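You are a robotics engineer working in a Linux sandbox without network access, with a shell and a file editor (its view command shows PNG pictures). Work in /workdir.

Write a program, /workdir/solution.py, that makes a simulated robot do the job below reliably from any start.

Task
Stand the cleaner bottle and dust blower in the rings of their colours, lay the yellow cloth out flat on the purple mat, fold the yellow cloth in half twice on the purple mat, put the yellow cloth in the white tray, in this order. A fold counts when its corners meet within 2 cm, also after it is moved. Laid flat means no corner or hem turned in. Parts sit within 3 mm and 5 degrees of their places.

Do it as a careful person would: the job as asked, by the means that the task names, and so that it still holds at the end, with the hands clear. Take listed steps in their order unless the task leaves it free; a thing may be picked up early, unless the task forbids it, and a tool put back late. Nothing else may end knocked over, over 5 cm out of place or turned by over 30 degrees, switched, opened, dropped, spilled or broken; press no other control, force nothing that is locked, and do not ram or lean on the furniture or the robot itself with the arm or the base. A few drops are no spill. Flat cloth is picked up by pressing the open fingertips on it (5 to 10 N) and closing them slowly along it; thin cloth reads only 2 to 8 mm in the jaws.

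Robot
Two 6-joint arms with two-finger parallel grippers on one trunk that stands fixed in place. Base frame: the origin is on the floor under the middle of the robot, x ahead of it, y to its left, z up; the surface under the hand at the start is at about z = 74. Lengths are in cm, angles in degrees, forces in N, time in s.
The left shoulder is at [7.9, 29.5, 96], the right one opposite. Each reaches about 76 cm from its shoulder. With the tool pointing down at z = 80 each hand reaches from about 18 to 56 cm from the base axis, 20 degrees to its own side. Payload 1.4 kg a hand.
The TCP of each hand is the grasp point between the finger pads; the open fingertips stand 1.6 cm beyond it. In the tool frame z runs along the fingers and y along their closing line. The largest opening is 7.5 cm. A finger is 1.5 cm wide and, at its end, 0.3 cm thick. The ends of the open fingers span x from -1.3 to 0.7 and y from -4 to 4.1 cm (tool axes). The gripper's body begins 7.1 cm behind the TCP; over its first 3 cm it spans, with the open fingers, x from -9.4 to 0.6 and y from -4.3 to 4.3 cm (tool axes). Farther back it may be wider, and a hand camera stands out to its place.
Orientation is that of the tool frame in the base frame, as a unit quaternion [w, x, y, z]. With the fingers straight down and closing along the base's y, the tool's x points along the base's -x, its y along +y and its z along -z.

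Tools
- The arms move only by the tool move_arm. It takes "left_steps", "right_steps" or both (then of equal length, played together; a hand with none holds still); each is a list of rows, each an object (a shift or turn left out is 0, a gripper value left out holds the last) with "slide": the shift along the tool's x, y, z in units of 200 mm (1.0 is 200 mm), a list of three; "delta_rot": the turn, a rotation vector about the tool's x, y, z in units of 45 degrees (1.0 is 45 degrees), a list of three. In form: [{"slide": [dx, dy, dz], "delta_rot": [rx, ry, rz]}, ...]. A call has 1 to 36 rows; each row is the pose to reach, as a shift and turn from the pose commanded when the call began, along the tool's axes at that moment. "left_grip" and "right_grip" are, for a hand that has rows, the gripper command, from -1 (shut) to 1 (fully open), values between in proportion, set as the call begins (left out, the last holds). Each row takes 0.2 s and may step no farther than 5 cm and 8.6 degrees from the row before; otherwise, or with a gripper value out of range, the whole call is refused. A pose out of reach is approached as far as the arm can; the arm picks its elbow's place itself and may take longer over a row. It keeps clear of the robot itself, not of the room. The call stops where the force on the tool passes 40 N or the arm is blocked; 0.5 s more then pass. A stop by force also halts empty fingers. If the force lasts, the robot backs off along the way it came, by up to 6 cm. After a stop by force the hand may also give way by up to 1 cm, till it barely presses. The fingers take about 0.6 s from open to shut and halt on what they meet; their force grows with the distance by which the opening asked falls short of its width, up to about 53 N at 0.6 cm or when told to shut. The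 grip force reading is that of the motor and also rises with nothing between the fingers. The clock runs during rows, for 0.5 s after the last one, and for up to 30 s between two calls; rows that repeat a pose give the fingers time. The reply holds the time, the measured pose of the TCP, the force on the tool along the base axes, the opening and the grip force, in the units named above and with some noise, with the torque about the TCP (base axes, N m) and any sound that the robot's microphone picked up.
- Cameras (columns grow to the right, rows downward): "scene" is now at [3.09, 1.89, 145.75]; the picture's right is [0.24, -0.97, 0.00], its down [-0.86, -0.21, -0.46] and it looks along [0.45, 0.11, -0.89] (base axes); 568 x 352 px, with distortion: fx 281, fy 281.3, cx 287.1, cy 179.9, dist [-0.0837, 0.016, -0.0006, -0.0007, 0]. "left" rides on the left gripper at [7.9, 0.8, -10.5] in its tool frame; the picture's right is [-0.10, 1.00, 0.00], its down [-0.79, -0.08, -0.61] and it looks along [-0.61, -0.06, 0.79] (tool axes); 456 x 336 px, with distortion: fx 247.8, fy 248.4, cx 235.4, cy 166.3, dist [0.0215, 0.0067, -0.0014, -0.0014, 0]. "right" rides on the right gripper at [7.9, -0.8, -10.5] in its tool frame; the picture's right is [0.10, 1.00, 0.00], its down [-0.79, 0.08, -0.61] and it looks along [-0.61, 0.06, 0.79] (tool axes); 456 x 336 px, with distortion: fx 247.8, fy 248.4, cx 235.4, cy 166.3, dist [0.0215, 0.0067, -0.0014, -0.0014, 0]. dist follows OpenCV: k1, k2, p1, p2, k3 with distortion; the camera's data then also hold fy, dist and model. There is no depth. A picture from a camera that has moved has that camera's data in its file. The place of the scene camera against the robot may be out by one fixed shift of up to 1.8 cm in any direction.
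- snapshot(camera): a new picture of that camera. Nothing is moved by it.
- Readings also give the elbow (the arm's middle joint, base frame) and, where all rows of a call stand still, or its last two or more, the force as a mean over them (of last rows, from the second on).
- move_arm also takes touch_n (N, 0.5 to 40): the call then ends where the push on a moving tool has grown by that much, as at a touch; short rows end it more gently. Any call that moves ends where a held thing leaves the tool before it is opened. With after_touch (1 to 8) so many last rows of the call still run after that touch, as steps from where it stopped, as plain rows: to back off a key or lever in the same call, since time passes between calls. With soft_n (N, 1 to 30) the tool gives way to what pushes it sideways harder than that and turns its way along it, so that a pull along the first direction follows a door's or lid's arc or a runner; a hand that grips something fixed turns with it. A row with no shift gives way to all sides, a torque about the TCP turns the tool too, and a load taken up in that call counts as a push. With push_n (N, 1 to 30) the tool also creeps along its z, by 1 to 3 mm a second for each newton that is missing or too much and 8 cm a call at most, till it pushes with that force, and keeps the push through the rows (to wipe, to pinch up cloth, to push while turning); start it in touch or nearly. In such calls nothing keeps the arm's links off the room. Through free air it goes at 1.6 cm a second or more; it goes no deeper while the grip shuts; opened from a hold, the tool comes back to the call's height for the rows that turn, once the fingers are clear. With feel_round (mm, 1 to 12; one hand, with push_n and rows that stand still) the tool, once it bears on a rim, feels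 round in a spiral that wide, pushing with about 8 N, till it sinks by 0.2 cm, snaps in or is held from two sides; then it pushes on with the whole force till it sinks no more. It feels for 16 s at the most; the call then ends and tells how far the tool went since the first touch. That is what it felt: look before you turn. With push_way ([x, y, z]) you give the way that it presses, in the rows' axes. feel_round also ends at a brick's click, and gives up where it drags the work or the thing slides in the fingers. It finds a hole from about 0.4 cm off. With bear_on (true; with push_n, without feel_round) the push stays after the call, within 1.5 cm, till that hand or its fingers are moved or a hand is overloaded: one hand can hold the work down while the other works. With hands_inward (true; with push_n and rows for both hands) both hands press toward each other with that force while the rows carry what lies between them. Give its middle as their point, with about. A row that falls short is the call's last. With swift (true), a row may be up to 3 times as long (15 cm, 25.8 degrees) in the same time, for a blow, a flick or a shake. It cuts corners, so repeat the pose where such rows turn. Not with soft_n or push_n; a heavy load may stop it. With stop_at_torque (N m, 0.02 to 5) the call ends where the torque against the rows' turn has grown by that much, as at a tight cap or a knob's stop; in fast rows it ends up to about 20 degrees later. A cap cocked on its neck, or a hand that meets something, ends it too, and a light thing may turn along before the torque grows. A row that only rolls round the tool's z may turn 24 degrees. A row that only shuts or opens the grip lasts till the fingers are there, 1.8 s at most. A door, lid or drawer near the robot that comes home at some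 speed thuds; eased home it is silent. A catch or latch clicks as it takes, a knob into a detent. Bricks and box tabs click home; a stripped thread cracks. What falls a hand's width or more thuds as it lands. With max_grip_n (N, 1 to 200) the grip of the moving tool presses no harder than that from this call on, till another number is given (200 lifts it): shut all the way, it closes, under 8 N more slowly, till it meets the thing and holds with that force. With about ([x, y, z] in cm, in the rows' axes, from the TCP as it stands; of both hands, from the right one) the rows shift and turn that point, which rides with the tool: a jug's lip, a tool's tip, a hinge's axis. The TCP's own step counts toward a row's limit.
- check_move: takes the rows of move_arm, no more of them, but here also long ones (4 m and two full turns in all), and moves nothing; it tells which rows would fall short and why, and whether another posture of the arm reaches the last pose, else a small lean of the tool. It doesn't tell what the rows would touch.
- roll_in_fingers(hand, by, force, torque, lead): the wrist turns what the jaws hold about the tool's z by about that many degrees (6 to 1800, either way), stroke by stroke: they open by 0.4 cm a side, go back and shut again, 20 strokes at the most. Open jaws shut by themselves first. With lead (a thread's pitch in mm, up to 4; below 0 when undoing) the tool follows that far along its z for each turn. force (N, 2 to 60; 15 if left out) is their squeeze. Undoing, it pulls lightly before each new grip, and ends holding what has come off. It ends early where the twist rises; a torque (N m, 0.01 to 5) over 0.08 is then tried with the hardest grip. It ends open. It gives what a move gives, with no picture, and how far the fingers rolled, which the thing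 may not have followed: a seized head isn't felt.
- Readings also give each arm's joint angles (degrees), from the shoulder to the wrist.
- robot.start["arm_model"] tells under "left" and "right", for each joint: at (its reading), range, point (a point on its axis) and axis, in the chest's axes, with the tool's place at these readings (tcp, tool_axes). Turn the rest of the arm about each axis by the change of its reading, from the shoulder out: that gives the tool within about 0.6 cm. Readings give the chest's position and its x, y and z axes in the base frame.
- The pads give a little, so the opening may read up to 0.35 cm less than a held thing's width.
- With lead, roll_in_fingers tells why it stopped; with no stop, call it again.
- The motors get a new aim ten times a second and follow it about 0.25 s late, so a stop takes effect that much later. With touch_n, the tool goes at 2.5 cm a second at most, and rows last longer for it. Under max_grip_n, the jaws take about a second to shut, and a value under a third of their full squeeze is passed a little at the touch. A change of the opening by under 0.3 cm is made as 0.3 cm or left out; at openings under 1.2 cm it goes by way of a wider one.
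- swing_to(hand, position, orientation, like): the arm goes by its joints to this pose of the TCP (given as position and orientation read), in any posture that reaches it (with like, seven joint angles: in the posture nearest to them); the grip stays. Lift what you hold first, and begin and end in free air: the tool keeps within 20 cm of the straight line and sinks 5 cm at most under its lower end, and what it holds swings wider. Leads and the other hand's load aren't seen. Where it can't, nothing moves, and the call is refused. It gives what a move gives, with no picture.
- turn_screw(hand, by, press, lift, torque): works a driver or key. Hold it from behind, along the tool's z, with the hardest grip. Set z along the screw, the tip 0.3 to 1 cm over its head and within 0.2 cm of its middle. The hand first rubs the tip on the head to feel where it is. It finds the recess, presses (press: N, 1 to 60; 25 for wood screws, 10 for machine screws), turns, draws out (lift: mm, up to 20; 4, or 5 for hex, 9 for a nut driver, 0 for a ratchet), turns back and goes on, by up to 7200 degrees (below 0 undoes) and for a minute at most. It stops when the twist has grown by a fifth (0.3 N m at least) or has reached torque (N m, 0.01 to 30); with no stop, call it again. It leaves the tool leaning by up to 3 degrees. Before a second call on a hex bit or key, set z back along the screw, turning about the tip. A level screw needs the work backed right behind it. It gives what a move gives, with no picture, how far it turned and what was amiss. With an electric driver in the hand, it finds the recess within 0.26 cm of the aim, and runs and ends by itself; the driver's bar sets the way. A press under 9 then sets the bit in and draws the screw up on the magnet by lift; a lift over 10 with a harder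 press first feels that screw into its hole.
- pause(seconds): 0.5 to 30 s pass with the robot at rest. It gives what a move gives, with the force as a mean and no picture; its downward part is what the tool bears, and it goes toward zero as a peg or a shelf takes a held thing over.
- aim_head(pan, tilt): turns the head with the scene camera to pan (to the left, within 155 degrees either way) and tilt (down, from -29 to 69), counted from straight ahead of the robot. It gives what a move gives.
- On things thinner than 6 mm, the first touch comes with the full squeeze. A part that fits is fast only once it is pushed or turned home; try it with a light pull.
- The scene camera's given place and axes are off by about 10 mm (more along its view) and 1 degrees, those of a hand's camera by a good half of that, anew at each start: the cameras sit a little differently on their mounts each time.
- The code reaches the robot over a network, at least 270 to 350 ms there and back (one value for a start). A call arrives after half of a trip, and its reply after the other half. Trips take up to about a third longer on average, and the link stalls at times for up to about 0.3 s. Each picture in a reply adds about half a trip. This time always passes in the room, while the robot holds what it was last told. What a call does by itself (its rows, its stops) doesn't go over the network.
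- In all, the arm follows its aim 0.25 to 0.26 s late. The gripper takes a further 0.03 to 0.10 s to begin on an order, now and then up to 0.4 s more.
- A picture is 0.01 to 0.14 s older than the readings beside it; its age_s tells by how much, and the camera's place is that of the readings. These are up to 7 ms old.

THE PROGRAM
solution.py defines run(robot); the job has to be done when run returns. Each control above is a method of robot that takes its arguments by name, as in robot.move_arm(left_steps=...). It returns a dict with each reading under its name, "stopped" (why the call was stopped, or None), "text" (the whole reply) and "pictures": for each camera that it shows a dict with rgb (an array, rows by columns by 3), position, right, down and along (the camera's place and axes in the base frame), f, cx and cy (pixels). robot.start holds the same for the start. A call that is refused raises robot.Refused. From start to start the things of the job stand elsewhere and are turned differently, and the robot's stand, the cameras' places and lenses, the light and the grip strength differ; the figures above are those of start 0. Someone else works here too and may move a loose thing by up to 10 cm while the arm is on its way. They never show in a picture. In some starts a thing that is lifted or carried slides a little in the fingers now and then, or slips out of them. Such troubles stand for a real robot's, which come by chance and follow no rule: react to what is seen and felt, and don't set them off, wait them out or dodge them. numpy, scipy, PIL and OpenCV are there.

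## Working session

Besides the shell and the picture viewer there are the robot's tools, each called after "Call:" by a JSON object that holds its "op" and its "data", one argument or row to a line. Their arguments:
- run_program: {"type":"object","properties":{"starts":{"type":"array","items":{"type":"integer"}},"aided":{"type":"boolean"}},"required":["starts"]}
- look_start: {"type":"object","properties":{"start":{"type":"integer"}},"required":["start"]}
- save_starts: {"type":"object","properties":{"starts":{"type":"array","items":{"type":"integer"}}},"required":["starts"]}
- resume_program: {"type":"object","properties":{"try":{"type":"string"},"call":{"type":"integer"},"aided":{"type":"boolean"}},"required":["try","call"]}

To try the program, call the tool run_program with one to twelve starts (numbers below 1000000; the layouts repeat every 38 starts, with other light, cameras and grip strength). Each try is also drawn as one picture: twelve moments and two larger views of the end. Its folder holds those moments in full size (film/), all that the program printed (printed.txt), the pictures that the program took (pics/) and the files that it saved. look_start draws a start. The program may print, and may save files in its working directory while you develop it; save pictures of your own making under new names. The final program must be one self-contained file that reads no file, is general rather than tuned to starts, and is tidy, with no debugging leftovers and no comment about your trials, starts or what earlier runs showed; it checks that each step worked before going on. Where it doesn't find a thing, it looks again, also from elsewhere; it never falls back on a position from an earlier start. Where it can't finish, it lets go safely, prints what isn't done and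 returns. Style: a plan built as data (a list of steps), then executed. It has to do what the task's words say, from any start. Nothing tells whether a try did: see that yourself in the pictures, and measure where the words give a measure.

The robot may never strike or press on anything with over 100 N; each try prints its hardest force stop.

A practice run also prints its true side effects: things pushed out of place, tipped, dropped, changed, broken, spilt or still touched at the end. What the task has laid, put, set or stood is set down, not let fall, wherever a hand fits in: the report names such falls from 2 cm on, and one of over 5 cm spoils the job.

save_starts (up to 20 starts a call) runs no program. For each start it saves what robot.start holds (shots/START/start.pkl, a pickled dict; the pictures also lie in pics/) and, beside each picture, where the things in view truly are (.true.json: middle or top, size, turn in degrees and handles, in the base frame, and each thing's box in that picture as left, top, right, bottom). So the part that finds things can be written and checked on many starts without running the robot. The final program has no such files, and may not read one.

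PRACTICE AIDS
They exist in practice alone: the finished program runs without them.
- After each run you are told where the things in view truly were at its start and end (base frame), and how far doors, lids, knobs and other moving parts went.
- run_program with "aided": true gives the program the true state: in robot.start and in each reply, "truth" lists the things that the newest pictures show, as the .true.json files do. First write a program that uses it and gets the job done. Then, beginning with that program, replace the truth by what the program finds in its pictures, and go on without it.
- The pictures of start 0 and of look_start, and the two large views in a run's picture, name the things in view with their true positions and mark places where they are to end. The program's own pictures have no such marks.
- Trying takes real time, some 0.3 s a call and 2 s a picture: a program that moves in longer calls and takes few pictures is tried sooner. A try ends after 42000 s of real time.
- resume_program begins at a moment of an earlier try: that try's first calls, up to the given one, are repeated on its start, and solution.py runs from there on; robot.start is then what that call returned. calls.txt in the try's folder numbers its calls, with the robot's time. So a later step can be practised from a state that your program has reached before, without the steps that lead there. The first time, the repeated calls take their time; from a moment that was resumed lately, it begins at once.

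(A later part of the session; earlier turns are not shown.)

```bash
cd /workdir && cat src/60_job.py src/90_plan.py
```

```text
# ---------------------------------------------------------------- the job

# Poses for the survey: distance from the arm's base, bearing from the mat's middle, height, turn, lean.
LOOKS = [(30, 0, 27, 0, 15), (33, -16, 22, 60, 10), (40, 0, 29, 35, 35), (41, 8, 21, 75, 5), (50, 0, 22, 0, 30),
         (41, -8, 21, -75, 5), (40, 0, 29, -35, 35), (33, 16, 22, -60, 10), (26, 0, 21, 0, -8)]

PLATE = np.array([17.5, 42.0, 88.0])            # how far the robot's own plate reaches ahead, aside and up
ARMS_APART = 3.5                                # the robot keeps its arms this far from each other


def box_distance(beyond):
    """Distance from a box, given how far points lie beyond its faces."""
    return length(np.maximum(beyond, 0)) + np.minimum(beyond.max(-1), 0)


class Worker:
    """Moves and looks that every step of the job needs."""

    def __init__(self, robot):
        self.rig = Rig(robot)
        self.arms = self.rig.arms
        self.survey = Survey(self.rig)
        self.poses = {}         # where the bottle and the blower were last seen
        self.tray = None        # its middle and turn

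    @property
    def table(self):
        return self.survey.table

    def parked(self, hand):
        way = self.survey.mat_yaw + (42 if hand == "left" else -12)
        return at(self.arms[hand].linkage.base + 17 * heading(way), self.table + 26), facing(way)

    def park(self, *hands):
        """Gets hands out of the way; where one has crossed to the other's side, the farther one goes first."""
        places = {hand: self.arms[hand].pose[0] for hand in hands or HANDS}
        hands = sorted((hand for hand in places if length(places[hand] - self.parked(hand)[0]) > 2), key=lambda hand: -places[hand][0])
        crossed = any(SIGN[hand] * places[hand][1] < -5 for hand in hands)
        for group in [[hand] for hand in hands] if crossed else [hands]:
            if group:
                self.rig.move({hand: self.route(hand, self.parked(hand)) for hand in group}, opening=JAWS)

    def in_tray(self, spot, height=TRAY_FLOOR):
        return at(self.tray[0] + turn([0, 0, self.tray[1]])[:2, :2] @ spot, self.table + height)

    def free_space(self, points, ignore):
        """Distance of each point from all on and round the table that a hand must not hit."""
        height = points[:, 2] - self.table
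        x, y = self.survey.to_mat(points).T
        gaps = [MAT[0] / 2 - x, y + 52,
                box_distance(np.c_[points[:, 0], np.abs(points[:, 1]), points[:, 2]] - PLATE)]
        gaps += [box_distance(np.c_[length(points[:, :2] - arm.linkage.base) - 7, points[:, 2] - 104]) for arm in self.arms.values()]
        if self.tray:
            x, y = ((points[:, :2] - self.tray[0]) @ turn([0, 0, self.tray[1]])[:2, :2]).T
            rim = box_distance(np.abs(np.c_[x, y]) - TRAY / 2)
            walls = np.minimum(np.abs(rim), np.maximum(np.abs(x - 8.6), rim))
            gaps.append(box_distance(np.c_[walls - 0.3, height - TRAY_RIM - 0.8]))
        for thing, (base, frame) in self.poses.items():
            if thing is not ignore:
                local = (points - base) @ frame
                gaps.append(box_distance(np.c_[length(local[:, :2]) - thing.radius, local[:, 2] - thing.height, -local[:, 2]]))
        return np.min(gaps, 0)

    def margin(self, hand, poses, ignore=None, load=None):
        """The least room, in cm, that the hand and the joints have at these poses; a load is a thing and its hold."""
        balls = [hand_balls()]
        if load:
            ignore, (base, frame) = load
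            balls.append([(*(base + frame[:, 2] * level), ignore.radius) for level in np.arange(1.5, ignore.height - 1, 2.5)])
        balls = np.vstack(balls)
        points = np.vstack([position + balls[:, :3] @ axes.T for position, axes in poses])
        may_touch = np.tile(balls[:, 2] > -3, len(poses))
        gaps = np.minimum(self.free_space(points, ignore), points[:, 2] - self.table + 2.5 * may_touch)
        arm, neighbour = self.arms[hand], self.arms[other(hand)]
        beside = neighbour.balls(neighbour.goal)
        return min((gaps - np.tile(balls[:, 3], len(poses))).min(),
                   *(min(arm.slack(pose) / 4, room_between(arm.balls(pose), beside) - ARMS_APART) for pose in poses))

    def route(self, hand, goal, load=None):
        """Way points to a pose: straight if that is clear, else over or round what stands in the way."""
        arm = self.arms[hand]
        start = arm.goal
        joints = [arm.linkage.inverse(*pose) for pose in (start, goal)]
        side = at(unit(left_of(goal[0][:2] - start[0][:2])), 0)
        enough = min(2.5, self.margin(hand, [start, goal], load=load) - 0.1)
        tried = []
        for rise, aside in [(None, 0), (0, 0), (4, 0), (0, 7), (0, -7), (0, None), (8, 0), (0, 13), (0, -13), (12, 0), (6, 10), (6, -10)]:
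            way = []
            for share in (0.12, 0.3, 0.5, 0.7, 0.88):
                position, axes = arm.linkage.forward(joints[0] + (joints[1] - joints[0]) * share)
                if aside is not None:
                    position = between(start, goal, share)[0] + side * aside * math.sin(math.pi * share) ** 0.5
                if rise is not None:
                    position[2] = max(start[0][2], goal[0][2]) + rise
                way.append((position, axes))
            way.append(goal)
            tried.append((self.margin(hand, [row[0] for row in in_steps([start], zip(way), 3, 20)], load=load), way))
            if tried[-1][0] >= enough:
                return way
        return max(tried, key=lambda entry: entry[0])[1]

    def travel(self, hand, goal, load=None, **options):
        return self.rig.move({hand: self.route(hand, goal, load)}, **options)

    def tips(self, hand):
        """Where the fingertips of a hand were last sent, with the tool's axes."""
        position, axes = self.arms[hand].goal
        return position + TIP * axes[:, 2], axes

    def reaching(self, hand, tips):
        """The tool's pose for given fingertips, pitched outward and turned back as far as the arm's reach and wrist demand."""
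        arm = self.arms[hand]
        hinge = at(heading(arm.bearing_to(tips[0]) - 90), 0)
        tried = []
        for pitch in range(95):
            axes = turn(hinge * pitch) @ tips[1]
            roll = arm.linkage.inverse(tips[0] - TIP * axes[:, 2], axes)[5] - arm.offsets[5]
            axes = axes @ turn(UP * arm.linkage.sign * (np.clip(roll, *(arm.linkage.limits[5] + [7.5, -7.5])) - roll))
            pose = tips[0] - TIP * axes[:, 2], axes
            tried.append((arm.slack(pose), pose))
            if tried[-1][0] > 7:
                break
        return max(tried, key=lambda entry: entry[0])[1]

    def sweep(self, ways, step=2.2, **options):
        """Moves the fingertips of the hands through their way points at an even pace."""
        rows = in_steps([self.tips(hand) for hand in ways], zip(*ways.values()), step, 6)
        ways = {hand: [self.reaching(hand, tips) for tips in way] for hand, way in zip(ways, zip(*rows))}
        return self.rig.move(ways, step=4.5, **options)

    def find_mat(self):
        view = self.survey.view("scene", self.rig.robot.start["pictures"]["scene"])
        for pan in (None, 0, -40, 40):
            if pan is not None:
                self.rig.call("aim_head", pan=pan, tilt=58)
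                view = self.survey.look("scene")
            if self.survey.find_mat(view):
                return
        raise Trouble("the purple mat is not in sight")

    def calibrate(self):
        survey = self.survey
        self.find_mat()
        self.park()
        self.rig.call("aim_head", pan=bearing(survey.from_mat([0, 3])), tilt=60)
        view = survey.look("scene")
        survey.find_mat(view)
        survey.add(view)
        for hand, arm in self.arms.items():
            views = []
            for reach, swing, height, twist, lean in LOOKS:
                way = arm.bearing_to(survey.mat_middle) + swing
                pose = at(arm.linkage.base + reach * heading(way), self.table + height), facing(way + twist, lean)
                if arm.slack(pose) > 2:
                    self.rig.move({hand: pose}, hold=1)
                    views.append(survey.look(hand))
                    survey.add(views[-1])
            survey.add_fingers(views)
            self.park(hand)
        if survey.solve() > 1.5:
            raise Trouble("the cameras do not agree on the mat's place")

    def overview(self):
        """A picture of the bench with both arms out of the way."""
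        self.park()
        return self.survey.look("scene")

    def locate_tray(self, view):
        near = self.tray or (self.survey.from_mat([-14, 36]), self.survey.mat_yaw)
        score, middle, yaw = find_tray(view, self.table, *near)
        if score > 0.09:
            self.tray = middle, yaw
        return score > 0.09


# ---------------------------------------------------------------- the plan

# What is to be done, by whom and how, and how many steps to go back after a setback.
Step = collections.namedtuple("Step", "words hand act arguments back")
PLAN = [Step("stand the cleaner bottle in the blue ring", Stander, Stander.stand, (BOTTLE,), 0),
        Step("stand the dust blower in the red ring", Stander, Stander.stand, (BLOWER,), 0),
        Step("lay the yellow cloth flat on the mat", Spreader, Spreader.spread, (), 0),
        Step("fold the yellow cloth in half", Folder, Folder.fold_once, (), 1),
        Step("fold the yellow cloth in half again", Folder, Folder.fold_twice, (), 2),
        Step("put the yellow cloth in the tray", Folder, Folder.draw_into_tray, (), 3)]
SETBACKS = 4


def run(robot):
    worker = Worker(robot)
    crafts = {kind: kind(worker) for kind in (Stander, Spreader, Folder)}
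    done, setbacks = 0, 0
    try:
        worker.calibrate()
        while done < len(PLAN):
            step = PLAN[done]
            try:
                getattr(crafts[step.hand], step.act.__name__)(*step.arguments)
                done += 1
            except Setback as setback:
                crafts[step.hand].put_down()
                setbacks += 1
                if setbacks > SETBACKS:
                    raise Trouble(setback)
                done -= step.back
    except (Trouble, robot.Refused) as trouble:
        print(f"Stopped: {trouble}. Not done: {'; '.join(step.words for step in PLAN[done:])}.")
    worker.park()
```

```bash
cd /workdir && cat src/10_geometry.py src/20_rig.py
```

```text
import collections
import math

import cv2
import numpy as np
from scipy.spatial.transform import Rotation

HANDS = ("left", "right")
SIGN = {"left": 1, "right": -1}
UP = np.array([0.0, 0.0, 1.0])
FINGERS_DOWN = np.diag([-1.0, 1.0, -1.0])
TIP = 1.6             # the fingertips stand this far beyond the TCP
JAWS = 7.5            # largest opening

# Hue and its leeway, range of saturation, range of brightness.
COLOURS = {"purple": (266, 30, (0.2, 1), (0.1, 1)), "yellow": (48, 17, (0.28, 1), (0.06, 1)),
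           "red": (2, 20, (0.4, 1), (0.08, 1)), "blue": (214, 21, (0.33, 1), (0.1, 1)),
           "pale": (0, 180, (0, 0.27), (0.25, 1)), "black": (0, 180, (0, 1), (0, 0.27))}


class Trouble(Exception):
    """A step cannot be finished."""


class Setback(Exception):
    """One attempt at a step has failed."""


# ---------------------------------------------------------------- geometry

def turn(vector):
    """Rotation matrix of a rotation vector in degrees."""
    return Rotation.from_rotvec(np.array(vector, float), degrees=True).as_matrix()


def turn_of(matrix):
    return Rotation.from_matrix(matrix).as_rotvec(degrees=True)


def unit(v):
    v = np.asarray(v, float)
    return v / (np.linalg.norm(v, axis=-1, keepdims=True) + 1e-12)


def length(v):
    return np.linalg.norm(v, axis=-1)


def heading(degrees):
    return np.array([math.cos(math.radians(degrees)), math.sin(math.radians(degrees))])


def bearing(v):
    return math.degrees(math.atan2(v[1], v[0]))


def wrap(degrees, period=360.0):
    return (degrees + period / 2) % period - period / 2


def left_of(v):
    v = np.asarray(v, float)
    return np.stack([-v[..., 1], v[..., 0]], -1)


def at(xy, z):
    xy = np.asarray(xy, float)[..., :2]
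    return np.concatenate([xy, np.broadcast_to(z, xy.shape[:-1])[..., None]], -1)


def facing(yaw, lean=0.0, roll=0.0):
    """Tool axes with the camera looking along yaw and the fingers leaning that way from straight down."""
    return turn([0, 0, yaw]) @ turn([0, -lean, 0]) @ FINGERS_DOWN @ turn([0, 0, roll])


def other(hand):
    return HANDS[hand == "left"]


class Linkage:
    """Closed-form kinematics of one arm, with its lengths taken from the arm model."""

    JOINTS = [0, 1, 3, 4, 5, 6]

    def __init__(self, model, chest):
        points = np.array(model["point"], float)[self.JOINTS] + chest
        axes = unit(np.array(model["axis"], float)[self.JOINTS])
        self.limits = np.array(model["range"], float)[self.JOINTS]
        self.base = points[0, :2]
        self.sign = np.sign(axes[0, 2])
        self.shoulder = np.array([length(points[1, :2] - self.base), points[1, 2]])
        self.upper = length(points[2] - points[1])
        self.fore = length(points[3] - points[2])
        reading = np.array(model["at"], float)[self.JOINTS]
        out = at(heading(self.sign * reading[0]), 0)
        forearm = points[3] - points[2]
        self.crook = reading[1] + reading[2] - math.degrees(math.atan2(forearm @ out, forearm[2]))
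        wrist = points[4] + axes[4] * ((points[3] - points[4]) @ axes[4])
        self.link = length(wrist - points[3])
        self.wrist = np.array(model["tool_axes"], float) @ (wrist - chest - model["tcp"])

    def chain(self, q):
        """Shoulder, elbow and both wrist joints, then the TCP and the tool axes."""
        yaw = self.sign * q[0]
        out = at(heading(yaw), 0)
        joints = [at(self.base, self.shoulder[1]) + out * self.shoulder[0]]
        pitch = q[1] + q[2] + q[3]
        for size, angle in ((self.upper, q[1]), (self.fore, q[1] + q[2] - self.crook), (self.link, pitch)):
            joints.append(joints[-1] + size * (out * math.sin(math.radians(angle)) + UP * math.cos(math.radians(angle))))
        first, second, third = turn([[0, 0, yaw], [0, pitch - 180, 0], [self.sign * (90 - q[4]), 0, 0]])
        axes = first @ second @ third @ FINGERS_DOWN @ turn([0, 0, self.sign * q[5]])
        return np.array(joints), joints[-1] - axes @ self.wrist, axes

    def forward(self, q):
        return self.chain(q)[1:]

    def inverse(self, position, axes):
        """Joint angles for a tool pose; a negative elbow angle says that it is too far away."""
        wrist = position + axes @ self.wrist
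        yaw = bearing(wrist[:2] - self.base)
        out = at(heading(yaw), 0)
        along = axes[:, 2]
        pitch = math.atan2(along @ out, along[2]) % (2 * math.pi)
        swing = math.degrees(math.asin(np.clip(along[:2] @ left_of(out), -1, 1)))
        r = length(wrist[:2] - self.base) - self.shoulder[0] - self.link * math.sin(pitch)
        z = wrist[2] - self.shoulder[1] - self.link * math.cos(pitch)
        cosine = (r * r + z * z - self.upper ** 2 - self.fore ** 2) / (2 * self.upper * self.fore)
        bend = math.acos(min(max(cosine, -1), 1))
        shoulder = math.degrees(math.atan2(r, z) - math.atan2(self.fore * math.sin(bend), self.upper + self.fore * math.cos(bend)))
        elbow = math.degrees(bend) + self.crook - 200 * max(cosine - 1, 0)
        back = out * math.cos(pitch) - UP * math.sin(pitch)
        roll = math.degrees(math.atan2(-(back @ axes[:, 1]), back @ axes[:, 0]))
        return np.array([self.sign * yaw, shoulder, elbow, math.degrees(pitch) - shoulder - elbow,
                         90 - self.sign * swing, self.sign * roll])

    def slack(self, q):
        """Degrees left before a joint ends or the elbow is straight."""
        return min((q - self.limits[:, 0]).min(), (self.limits[:, 1] - q).min(), q[2] - self.crook - 12)


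class View:
    """A picture with its camera: projects points of the room and casts rays through pixels."""

    def __init__(self, picture):
        self.rgb = np.asarray(picture["rgb"])
        self.given = (np.array(picture["position"], float),
                      Rotation.from_matrix(np.array([picture[k] for k in ("right", "down", "along")], float).T).as_matrix())
        self.position, self.axes = self.given
        self.focal = picture["f"]
        self.lens = np.array([[picture["f"], 0, picture["cx"]], [0, picture.get("fy", picture["f"]), picture["cy"]], [0, 0, 1.0]])
        self.distortion = np.array(picture.get("dist", np.zeros(5)), float)
        self.smooth = cv2.GaussianBlur(self.rgb.astype(np.float32), (0, 0), 0.7)
        self.hue, self.saturation, self.value = cv2.split(cv2.cvtColor(self.smooth / 255, cv2.COLOR_RGB2HSV))
        self.colours = {}

    def project(self, points):
        local = (np.asarray(points, float) - self.position) @ self.axes
        x, y = np.moveaxis(local[..., :2] / np.maximum(local[..., 2:], 1e-3), -1, 0)
        r2 = np.minimum(x * x + y * y, 2.5)
        k1, k2, p1, p2, k3 = self.distortion
        gain = 1 + r2 * (k1 + r2 * (k2 + r2 * k3))
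        u = x * gain + 2 * p1 * x * y + p2 * (r2 + 2 * x * x)
        v = y * gain + p1 * (r2 + 2 * y * y) + 2 * p2 * x * y
        return np.stack([u, v], -1) * self.lens.diagonal()[:2] + self.lens[:2, 2]

    def local_rays(self, pixels):
        pixels = np.asarray(pixels, float)
        if not pixels.size:
            return np.zeros((0, 3))
        flat = cv2.undistortPointsIter(pixels.reshape(-1, 1, 2), self.lens, self.distortion, None, None,
                                       (cv2.TERM_CRITERIA_COUNT, 12, 0))
        return unit(at(flat.reshape(pixels.shape), 1.0))

    def rays(self, pixels):
        return self.local_rays(pixels) @ self.axes.T

    def on_plane(self, pixels, z):
        rays = self.rays(pixels)
        return self.position + rays * ((z - self.position[2]) / np.minimum(rays[..., 2:], -1e-3))

    def shows(self, pixels, margin=2):
        height, width = self.hue.shape
        return np.all((pixels >= margin) & (pixels <= np.array([width, height]) - 1 - margin), -1)

    def colour(self, name):
        """Which pixels have a named colour."""
        if name not in self.colours:
            hue, width, saturation, value = COLOURS[name]
            self.colours[name] = ((np.abs(wrap(self.hue - hue)) <= width) & (self.saturation >= saturation[0]) &
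                                  (self.saturation <= saturation[1]) & (self.value >= value[0]) & (self.value <= value[1]))
        return self.colours[name]


def sample(image, pixels):
    """Values of an image between its pixels; zero outside of it."""
    spots = np.asarray(pixels, np.float32)
    rows = spots.reshape(-1, spots.shape[-2] if spots.ndim > 1 else 1, 2)
    if not rows.size:
        return np.zeros(spots.shape[:-1] + image.shape[2:])
    return cv2.remap(np.asarray(image, np.float32), rows, None, cv2.INTER_LINEAR).reshape(spots.shape[:-1] + image.shape[2:])


def outlines(mask, least=100):
    found = cv2.findContours(mask.astype(np.uint8), cv2.RETR_EXTERNAL, cv2.CHAIN_APPROX_NONE)[0]
    return sorted((c[:, 0].astype(float) for c in found if cv2.contourArea(c) >= least), key=len, reverse=True)


def outward(outline, span=3):
    """Unit normals of a closed outline."""
    normals = unit(left_of(np.roll(outline, -span, 0) - np.roll(outline, span, 0)))
    return -normals * np.sign(cv2.contourArea(outline.astype(np.float32), True))


def steepest(image, pixels, normals, reach):
    """Where a grey image rises most along each normal, or a coloured one changes most, and by how much a pixel."""
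    steps = np.arange(-reach - 0.5, reach + 0.51, 0.25)
    values = sample(image, pixels[:, None] + steps[:, None] * normals[:, None])
    rise = values[:, 4:] - values[:, :-4]
    if rise.ndim == 3:
        rise = length(rise)
    peak = rise.max(1)
    near = np.abs(np.arange(rise.shape[1]) - rise.argmax(1)[:, None]) < 8
    weight = np.clip(rise - 0.7 * peak[:, None], 0, None) * near
    return pixels + normals * (weight @ steps[2:-2] / (weight.sum(1) + 1e-9))[:, None], peak


def grid(reach, step):
    """Points of a square grid round the origin."""
    ticks = np.arange(-reach, reach + step / 2, step)
    return np.stack(np.meshgrid(ticks, ticks, indexing="ij"), -1).reshape(-1, 2)


# ---------------------------------------------------------------- the robot

# Balls (x, y, z, radius in the tool's frame) that cover a finger, from its inner face on, and the rest of the hand.
FINGER_BALLS = np.array([(0, 0.15, 1, 0.6), (-1, 0.7, -2, 1.4), (-1, 1, -5.5, 1.5), (-4, 1, -5.5, 1.5), (-8, 1, -7, 1.5)])
HAND_BALLS = np.array([(-4.4, 0, -12, 4.6), (-4.4, 0, -17, 4.5), (8, 0, -11, 2.4)])
LIMB_RADII = (7.0, 5.5, 4.5)


def hand_balls(opening=JAWS):
    finger = FINGER_BALLS + [0, opening / 2, 0, 0]
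    return np.vstack([finger, finger * [1, -1, 1, 1], HAND_BALLS])


def room_between(a, b):
    """The least distance between two sets of balls."""
    return (length(a[:, None, :3] - b[:, :3]) - a[:, 3:] - b[:, 3]).min()


class Arm:
    """One arm: its linkage, its calibration and the pose that it was last told."""

    def __init__(self, hand, start):
        self.hand = hand
        self.linkage = Linkage(start["arm_model"][hand], np.array(start["chest position"], float))
        self.offsets = np.zeros(6)
        self.take(start)
        self.told = self.read
        self.adrift = False

    def take(self, reply):
        w, x, y, z = reply[self.hand + "_orientation"]
        self.read = np.array(reply[self.hand + "_position"], float), Rotation.from_quat([x, y, z, w]).as_matrix()
        self.joints = self.linkage.inverse(*self.read)
        self.gap = reply[self.hand + "_finger_gap"]
        self.force = np.array(reply.get(self.hand + "_mean force", reply[self.hand + "_ft_force"]), float)

    @property
    def pose(self):
        """Where the tool truly is."""
        return self.linkage.forward(self.joints + self.offsets)

    @property
    def goal(self):
        """Where the tool would truly be if it had followed its last command exactly."""
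        return self.linkage.forward(self.linkage.inverse(*self.told) + self.offsets)

    def command_for(self, pose):
        q = self.linkage.inverse(*pose)
        if q[2] <= self.linkage.crook:
            return pose
        return self.linkage.forward(q - self.offsets)

    def slack(self, pose):
        return self.linkage.slack(self.linkage.inverse(*pose) - self.offsets)

    def bearing_to(self, point):
        return bearing(np.asarray(point)[:2] - self.linkage.base)

    def balls(self, pose):
        """Balls that cover the whole arm when its tool has a pose."""
        joints, hand = self.linkage.chain(self.linkage.inverse(*pose))[0], hand_balls(4.5)
        limbs = [np.c_[np.linspace(a, b, 6), np.full(6, radius)] for a, b, radius in zip(joints, joints[1:], LIMB_RADII)]
        return np.vstack(limbs + [np.c_[pose[0] + hand[:, :3] @ pose[1].T, hand[:, 3]]])


def between(a, b, share):
    return a[0] + (b[0] - a[0]) * share, a[1] @ turn(turn_of(a[1].T @ b[1]) * share)


def shifted(pose, shift):
    return pose[0] + shift, pose[1]


def in_steps(starts, legs, step, twist=7.5):
    """Cuts the legs of a way into steps; a leg holds one pose for each hand."""
    rows = []
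    for leg in legs:
        count = max(max(length(b[0] - a[0]) / step, length(turn_of(a[1].T @ b[1])) / twist) for a, b in zip(starts, leg))
        count = max(1, math.ceil(count))
        rows += [[between(a, b, (i + 1) / count) for a, b in zip(starts, leg)] for i in range(count)]
        starts = leg
    return rows


class Rig:
    """The robot, moved by true poses in the base frame."""

    def __init__(self, robot):
        self.robot = robot
        self.arms = {hand: Arm(hand, robot.start) for hand in HANDS}

    def call(self, name, **arguments):
        reply = getattr(self.robot, name)(**arguments)
        if "left_position" in reply:
            for arm in self.arms.values():
                arm.take(reply)
        return reply

    def move(self, ways, step=3.5, hold=0, opening=None, exact=False, **options):
        """Moves the hands through their way points, step cm a row; says whether they got through.

        With exact, the command makes up for how far each hand now rests off its last command."""
        arms = [self.arms[hand] for hand in ways]
        ways = [way if isinstance(way, list) else [way] for way in ways.values()]
        if exact:
            ways = [[shifted(pose, np.clip(arm.goal[0] - arm.pose[0], -1, 1)) for pose in way] for arm, way in zip(arms, ways)]
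        rows = in_steps([arm.goal for arm in arms], zip(*ways), step)
        rows = [[arm.command_for(pose) for arm, pose in zip(arms, row)] for row in rows + rows[-1:] * hold]
        rows = in_steps([arm.told for arm in arms], rows, 4.9, 8.4)
        for first in range(0, len(rows), 36):
            part = rows[first:first + 36]
            arguments = dict(options)
            for arm, poses in zip(arms, zip(*part)):
                position, axes = arm.told
                arguments[arm.hand + "_steps"] = [{"slide": ((p - position) @ axes / 20).round(6).tolist(),
                                                   "delta_rot": (turn_of(axes.T @ a) / 45).round(6).tolist()} for p, a in poses]
                if opening is not None:
                    arguments[arm.hand + "_grip"] = 2 * opening / JAWS - 1
            reply = self.call("move_arm", **arguments)
            yielding = "push_n" in options or "soft_n" in options
            short = bool(reply["stopped"])
            for arm, pose in zip(arms, part[-1]):
                short |= not yielding and (length(arm.read[0] - pose[0]) > 2.5 or length(turn_of(arm.read[1].T @ pose[1])) > 8)
            for arm, pose in zip(arms, part[-1]):
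                arm.told = arm.read if short or yielding or arm.adrift else pose
                arm.adrift = short or yielding
            if short:
                return False
        return True

    def grip(self, hands, opening, **options):
        """Opens or shuts fingers with the hands at rest."""
        for hand in hands:
            options.update({hand + "_steps": [{}], hand + "_grip": 2 * opening / JAWS - 1})
        self.call("move_arm", **options)
```

```bash
cd /workdir && cat src/40_things.py && cat dev/b.sh && cat dev/hooks.py && cat dev/e70.py && ls runs/108_start21 | head -30 && ls runs/108_start21/pics | wc -l
```

```text
# ---------------------------------------------------------------- the bottle, the blower and the tray

class Shape:
    """A solid of revolution. Its pose is the middle of its foot and a frame whose z is its axis."""

    def __init__(self, name, colour, parts, circles, hole=0.0):
        self.name, self.colour, self.circles, self.hole = name, colour, circles, hole
        self.colours = [colour for colour, _ in parts]
        self.profile = np.concatenate([line for _, line in parts]).astype(float)
        self.height, self.radius = self.profile.max(0)
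        rows = []
        for index, (_, line) in enumerate(parts):
            for a, b in zip(np.array(line[:-1], float), np.array(line[1:], float)):
                count = math.ceil(length(b - a) / 0.45)
                rows += [(*(a + (b - a) * (k + 0.5) / count), *unit(b - a), index) for k in range(count)]
        self.levels, self.radii, self.rises, self.spreads, self.parts = np.array(rows).T
        self.main = max(index for index, name in enumerate(self.colours) if name == colour)
        self.middle = self.levels[self.parts == self.main].mean()

    def hides(self, pose, points, eye, margin=-0.06, reach=14):
        """Whether the shape stands between the eye and each point."""
        way = points[:, None] + unit(eye - points)[:, None] * np.arange(0.15, reach, 0.3)[:, None]
        local = (way - pose[0]) @ pose[1]
        level, radius = local[..., 2], length(local[..., :2])
        inside = (level > -margin) & (level < self.height + margin) & (radius > self.hole - margin - 0.1)
        return (inside & (radius < np.interp(level, *self.profile.T) + margin)).any(1)

    def side(self, eye, angles):
        """Points on the side, in the shape's frame, at given angles from the direction of the eye."""
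        angles = angles + math.atan2(eye[1], eye[0])
        out = at(np.stack([np.cos(angles), np.sin(angles)], -1), 0)
        return out * self.radii[:, None, None] + UP * self.levels[:, None, None], out

    def blot(self, view, pose, margin=0.0):
        """Takes the shape out of a picture's mask of its colour."""
        points, out = self.side(UP, np.radians(np.tile(np.arange(0, 360, 30.0), (len(self.levels), 1))))
        pixels = view.project(pose[0] + (points + margin * out).reshape(-1, 3) @ pose[1].T)
        hull = cv2.convexHull(np.clip(pixels, -2000, 2000).astype(np.int32))
        view.colour(self.colour)[cv2.fillConvexPoly(np.zeros(view.hue.shape, np.uint8), hull, 1) > 0] = False

    def likeness(self, view, pose, shifts=np.zeros((1, 3))):
        """How well the picture shows the shape's colours at a pose, for each shift of it."""
        eye = (view.position - pose[0]) @ pose[1]
        points, out = self.side(eye, np.radians(np.tile(np.arange(-165, 180, 30.0), (len(self.levels), 1))))
        normals = out * self.rises[:, None, None] - UP * self.spreads[:, None, None]
        front = np.sum(normals * unit(eye - points), -1) > 0.2
        parts, points = np.tile(self.parts[:, None], 12)[front], pose[0] + points[front] @ pose[1].T
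        seen = ~self.hides(pose, points, view.position)
        score = np.ones(len(shifts))
        for index, colour in enumerate(self.colours):
            spots = points[seen & (parts == index)]
            if len(spots) > 2:
                pixels = view.project(spots + shifts[:, None])
                share = np.where(view.shows(pixels, 0), sample(view.colour(colour), pixels), 0.6).mean(1)
                score *= share if index == self.main else 0.5 + share / 2
        return score

    def search(self, view, pose, reach, step):
        """The best score and pose within reach of a pose."""
        shifts = at(grid(reach, step), 0)
        score = self.likeness(view, pose, shifts)
        return score.max(), (pose[0] + shifts[score >= 0.97 * score.max()].mean(0), pose[1])

    def edges(self, eye, squeezed):
        """Points and tangents of the outline and the sharp circles, in the shape's frame."""
        cosine = (self.radii + self.spreads * (eye[2] - self.levels) / np.maximum(self.rises, 1e-3)) / length(eye[:2])
        points, out = self.side(eye, np.arccos(np.clip(cosine, -1, 1))[:, None] * [-1, 1])
        tangents = out * self.spreads[:, None, None] + UP * self.rises[:, None, None]
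        keep = (np.abs(cosine) < 0.98) & (np.abs(self.levels - squeezed[0]) > squeezed[1])
        ring = at([heading(a) for a in range(0, 360, 10)], 0)
        return (np.vstack([points[keep].reshape(-1, 3)] + [ring * radius + UP * level for level, radius in self.circles]),
                np.vstack([tangents[keep].reshape(-1, 3)] + [np.cross(UP, ring)] * len(self.circles)))

    def fit(self, view, pose, spread, axes=np.eye(3), squeezed=(0, -1), cover=None):
        """Shifts and turns a pose, within a spread along given axes, till its edges lie on the picture's.

        Gives the share of the edges that were found, and the pose."""
        pivot = pose[0] + pose[1][:, 2] * self.height / 2

        def moved(x):
            change = turn(axes @ x[3:])
            return pivot + axes @ x[:3] + change @ (pose[0] - pivot), change @ pose[1]

        def pixels_of(points, x):
            base, frame = moved(x)
            return view.project(base + points @ frame.T)

        x = np.zeros(6)
        for reach, scale in ((8, 5), (6, 3), (4, 2), (3, 1.2), (2, 0.8), (2, 0.6)):
            base, frame = moved(x)
            points, tangents = self.edges((view.position - base) @ frame, squeezed)
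            spots = base + points @ frame.T
            keep = view.shows(view.project(spots), 4) & ~self.hides((base, frame), spots, view.position)
            if cover:
                keep &= ~cover[0].hides(cover[1], spots, view.position, 0.3)
            if keep.sum() < 12:
                return 0.0, pose
            points, pixels = points[keep], pixels_of(points[keep], x)
            normals = unit(left_of(pixels_of(points + 0.01 * tangents[keep], x) - pixels))
            found, rise = steepest(view.smooth, pixels, normals, reach)
            miss = np.sum((found - pixels) * normals, 1)
            change = np.array([np.sum((pixels_of(points, x + 1e-3 * e) - pixels) * normals, 1) for e in np.eye(6)]) * 1e3
            weight = np.clip(rise / 15, 0, 1) ** 2 / (1 + (miss / scale) ** 2) ** 2 / (1 + scale) ** 2
            firmness = np.array(spread, float) ** -2
            x += np.linalg.solve(change * weight @ change.T + np.diag(firmness), change @ (weight * miss) - firmness * x)
        return np.mean((np.abs(miss) < 1.2) & (rise > 4)), moved(x)

    def find(self, view, table, allowed):
        """Searches a whole picture for the shape, standing, lying or leaning; gives the best score and pose."""
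        frames = [(1.0, np.eye(3))] + [(weight, turn([0, 0, yaw]) @ turn([0, tilt, 0])) for yaw in range(0, 360, 15)
                                       for tilt, weight in ((90, 0.85), (60, 0.7), (35, 0.6))]
        _, _, stats, middles = cv2.connectedComponentsWithStats(view.colour(self.colour).astype(np.uint8))
        best = 0.0, None
        for area, pixel in zip(stats[1:, 4], middles[1:]):
            for weight, frame in frames:
                middle = view.on_plane(pixel, table + self.middle * frame[2, 2] + self.radius * length(frame[:2, 2]))
                size = area * (length(middle - view.position) / view.focal) ** 2
                if 6 < size < 150 and allowed(middle):
                    score, pose = self.search(view, (middle - frame[:, 2] * self.middle, frame), 2.4, 0.8)
                    best = max(best, (score * weight, pose), key=lambda entry: entry[0])
        return self.search(view, best[1], 1.5, 0.25) if best[1] else best


def ring_shape(colour, height, inner, outer):
    parts = [(colour, [(0, outer), (height, outer), (height, inner)])]
    ring = Shape(colour + " ring", colour, parts, [(0, outer), (height, outer), (height, inner), (0, inner)], inner)
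    ring.profile = ring.profile[:2]
    return ring


BOTTLE = Shape("cleaner bottle", "blue",
               [("blue", [(0, 1.85), (0.15, 2), (2, 2)]), ("pale", [(2, 2.05), (7.3, 2.05)]),
                ("blue", [(7.3, 2.05), (8.7, 2.05), (9.7, 2), (11.3, 1.05), (11.6, 1.05)]),
                ("pale", [(11.6, 1.2), (12.8, 1.2), (12.81, 0.73), (14.4, 0.73)])],
               [(0.05, 1.95), (2, 2.05), (7.3, 2.05), (8.7, 2.05)])
BLOWER = Shape("dust blower", "red",
               [("black", [(0, 1.5), (1.7, 1.5)]),
                ("red", [(1.7, 1.55), (2, 1.9), (2.5, 2.14), (3, 2.27), (4, 2.4), (5, 2.44), (6, 2.4), (7, 2.25),
                         (7.5, 2.1), (8, 1.75), (8.35, 0.9)]),
                ("black", [(8.35, 0.87), (9, 0.87), (9.4, 0.38), (12.8, 0.18)])],
               [(0, 1.5), (8.35, 0.87)])
RINGS = {BOTTLE: ring_shape("blue", 3.16, 2.2, 2.67), BLOWER: ring_shape("red", 1.44, 1.7, 2.16)}
GRIP_LEVEL = {BOTTLE: 8.0, BLOWER: 5.9}
SQUEEZED = {BOTTLE: (7.8, 1.5), BLOWER: (5.4, 2.9)}     # the levels whose outline the fingers change: middle and reach

TRAY = np.array([33.0, 25.6])                   # outer depth and width
TRAY_FLOOR, TRAY_RIM = 0.4, 2.8                 # over the table
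RING_SPOTS = {BOTTLE: (12.4, 5.0), BLOWER: (12.4, -5.0)}
CLOTH_SPOT = (-3.8, 0.0)                        # the middle of the large compartment
COMPARTMENT = 24.6                              # its depth and width


def find_tray(view, table, near, yaw):
    """Middle and turn of the tray: the rectangle that is pale within its rim and darker outside."""
    along = np.linspace(-0.45, 0.45, 12)
    sides = [(np.c_[along, np.full(12, s / 2)], (0, s)) for s in (1, -1)] + [(np.c_[np.full(12, s / 2), along], (s, 0)) for s in (1, -1)]
    rim = np.vstack([line * TRAY for line, _ in sides])
    out = np.repeat([normal for _, normal in sides], 12, 0)
    pale = view.smooth.min(2)
    best = 0.0, np.asarray(near, float), yaw
    for reach, step, turns, band in ((18, 1.5, np.arange(-30, 31, 6), 1.6), (1.5, 0.5, np.arange(-4, 5), 0.8), (0.5, 0.25, (-0.5, 0, 0.5), 0.5)):
        middles, tried = best[1] + grid(reach, step), []
        for angle in best[2] + np.array(turns):
            frame = turn([0, 0, angle])[:2, :2]
            inside, outside = (sample(pale, view.project(at(middles[:, None] + (rim + side * band * out) @ frame.T, table + TRAY_RIM)))
                               for side in (-1, 1))
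            score = np.clip((inside - outside) / (inside + outside + 20), -0.1, 0.2).mean(1)
            for thing, spot in RING_SPOTS.items():
                top = at(middles + frame @ spot, table + RINGS[thing].height)[:, None] + at(grid(2, 1), 0)
                score += 0.1 * sample(view.colour(thing.colour), view.project(top)).mean(1)
            tried.append((score.max(), middles[score.argmax()], angle))
        best = max(tried, key=lambda entry: entry[0])
    return best
#!/bin/bash
cd /workdir; cat src/*.py dev/hooks.py dev/x.py dev/y.py ${2:+dev/$2.py} dev/$1.py > solution.py; python -m py_compile solution.py && echo built


import pickle, time, sys, os
TAGS = []; TAG = [None]; WORK = []
LOG = []
OUT = open('dbg.txt', 'w')
np.set_printoptions(suppress=True, linewidth=220, precision=2)
def dbg(*a): print('[%d]' % len(LOG), *a, file=OUT, flush=True)
_call = Rig.call
def _logged(self, name, **kw):
    t0 = time.time()
    r = _call(self, name, **kw)
    LOG.append((name, {k: (v if not k.endswith('_steps') else len(v)) for k, v in kw.items()}, {k: v for k, v in r.items() if k != 'text'}, time.time() - t0))
    if name == 'snapshot':
        f = sys._getframe(1); names = []
        while f and len(names) < 1:
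            if f.f_code.co_name not in ('look', 'sheet', 'overview', 'g', 'call', '<lambda>'): names.append(f.f_code.co_name)
            f = f.f_back
        TAGS.append((TAG[0] or names[0], len(LOG))); TAG[0] = None
        c = next((t for t in r.get('truth', []) if 'cloth' in t['name']), None)
        if c and kw['camera'] == 'scene' and WORK and WORK[0].tray and WORK[1:]: dbg('  <%s>' % TAGS[-1][0], cloth_text(c))
    for k, v in r.items():
        if 'out of reach' in k: dbg('   REACH', k[:10], v[:120])
    if r.get('stopped') and not (kw.get('touch_n') and 'as much as was asked' in r['stopped']): dbg('   STOPPED', r['stopped'][:150])
    return r
Rig.call = _logged
def truth(robot, key, top=False):
    for r in [l[2] for l in LOG[::-1]] + [robot.start]:
        for t in r.get('truth', []):
            if key in t['name'] and ('top' in t) == top: return t
def dump(robot, extra=None):
    pickle.dump(dict(start=robot.start, log=LOG, extra=extra), open('log.pkl', 'wb'))
def short(v):
    if isinstance(v, Shape): return v.name
    if isinstance(v, View): return '<%s>' % getattr(v, 'name', '')
    if isinstance(v, np.ndarray):
        if v.shape == (3, 3): return 'R(z=%s)' % v[:, 2].round(2)
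        return str(v.round(2)) if v.size < 13 else '<%s>' % (v.shape,)
    if isinstance(v, (tuple, list)): return '(' + ', '.join(short(x) for x in v[:6]) + ')'
    if isinstance(v, dict): return '{' + ', '.join(f'{short(k)}: {short(x)}' for k, x in v.items()) + '}'
    if isinstance(v, (float, np.floating)): return '%.2f' % v
    return str(v)[:40]
def trace(cls, *names, args=False):
    for name in names:
        def make(f, name):
            def g(self, *a, **k):
                t0 = time.process_time(); r = f(self, *a, **k)
                dbg(name, short(a) if args else '', '->', short(r), '(%.1fs)' % (time.process_time() - t0) if time.process_time() - t0 > 1 else ''); return r
            return g
        setattr(cls, name, make(getattr(cls, name), name))
def save_state(w, name):
    sv = w.survey
    pickle.dump(dict(state=sv.state, prior=sv.prior, mounts=sv.mounts, tray=w.tray, poses={t.name: p for t, p in w.poses.items()}, told={h: a.told for h, a in w.arms.items()},
                     start={k: v for k, v in w.rig.robot.start.items() if k in ('arm_model', 'chest position')}, call=len(LOG)), open(name + '.pkl', 'wb'))
    dbg('saved', name)
def load_state(robot, path):
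    S = pickle.load(open('/workdir/runs/' + path + '.pkl', 'rb'))
    robot.start.update(S['start'])
    w = Worker(robot); sv = w.survey; sv.state, sv.prior, sv.mounts, w.tray = S['state'], S['prior'], S['mounts'], S['tray']
    for t in RINGS:
        if t.name in S['poses']: w.poses[t] = S['poses'][t.name]
    for h, a in w.arms.items(): a.offsets = sv.state[sv.PARTS[h]][:6]; a.told = S['told'][h]
    return w
def now(): return next((l[2]['t'] for l in LOG[::-1] if 't' in l[2]), 0)
def own(C):
    w = WORK[0]; tm = truth(w.rig.robot, 'mat', True); C = np.array(C, float)
    return at(w.survey.from_mat((C[:, :2] - tm['top'][:2]) @ turn([0, 0, 45 * round(w.survey.mat_yaw / 45)])[:2, :2]), C[:, 2] - 74) if tm else C
def cloth_text(c):
    C = own(c['own_corners'])
    return 't=%.0f open %.2f top %.1f ' % (now(), c['lies_open'], c['top_z'] - 74) + ' '.join('(%.1f %.1f %.1f)' % tuple(p) for p in C) + ' sides ' + str(length(C - np.roll(C, -1, 0)).round(1))
def peek(tag, cam='scene'):
    TAG[0] = tag; return WORK[0].survey.look(cam)
def after(cls, name, f):
    old = getattr(cls, name)
    def g(self, *a, **k):
        r = old(self, *a, **k); f(self, r, *a, **k); return r
    setattr(cls, name, g)
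def before(cls, name, f):
    old = getattr(cls, name)
    def g(self, *a, **k):
        f(self, *a, **k); return old(self, *a, **k)
    setattr(cls, name, g)
def start_number(): return int(os.getcwd().split('start')[-1])
def watch_margin(w, ways, **k):
    for h, way in ways.items():
        rows = in_steps([w.tips(h)], zip(way), 4, 20); m = [w.margin(h, [w.reaching(h, r[0])]) for r in rows]
        if min(m) < 0.3: dbg('   margin', h, '%.1f' % min(m), 'at', rows[int(np.argmin(m))][0][0])
before(Worker, 'sweep', watch_margin)
SETBACKS = 0; ROUNDS = 14; PLAN = PLAN[:3]
def corner_views(s, *a):
    q = Quad(s.survey_bench(), s.survey.mat_yaw)
    if min(q.sides) < 28: return
    for k in range(4):
        h = HANDS[k < 2]; out = unit(q.corners[k] - q.middle); p = q.corners[k] - 1.5 * out
        s.hover({h: p}, {h: s.postures(h, p, left_of(out), (0, 20, -20, 40, -40, 180, 160, -160, 140, -140))[0][1]}, 4, JAWS); peek('corner%d' % k, h)
        if k == 1: s.worker.park()
_spread = Spreader.spread
def spread(s):
    try: _spread(s)
    finally: corner_views(s)
Spreader.spread = spread
run = guarded(whole)
calls.txt
dbg.txt
film
film.png
log.pkl
pics
printed.txt
solution.py
114
```

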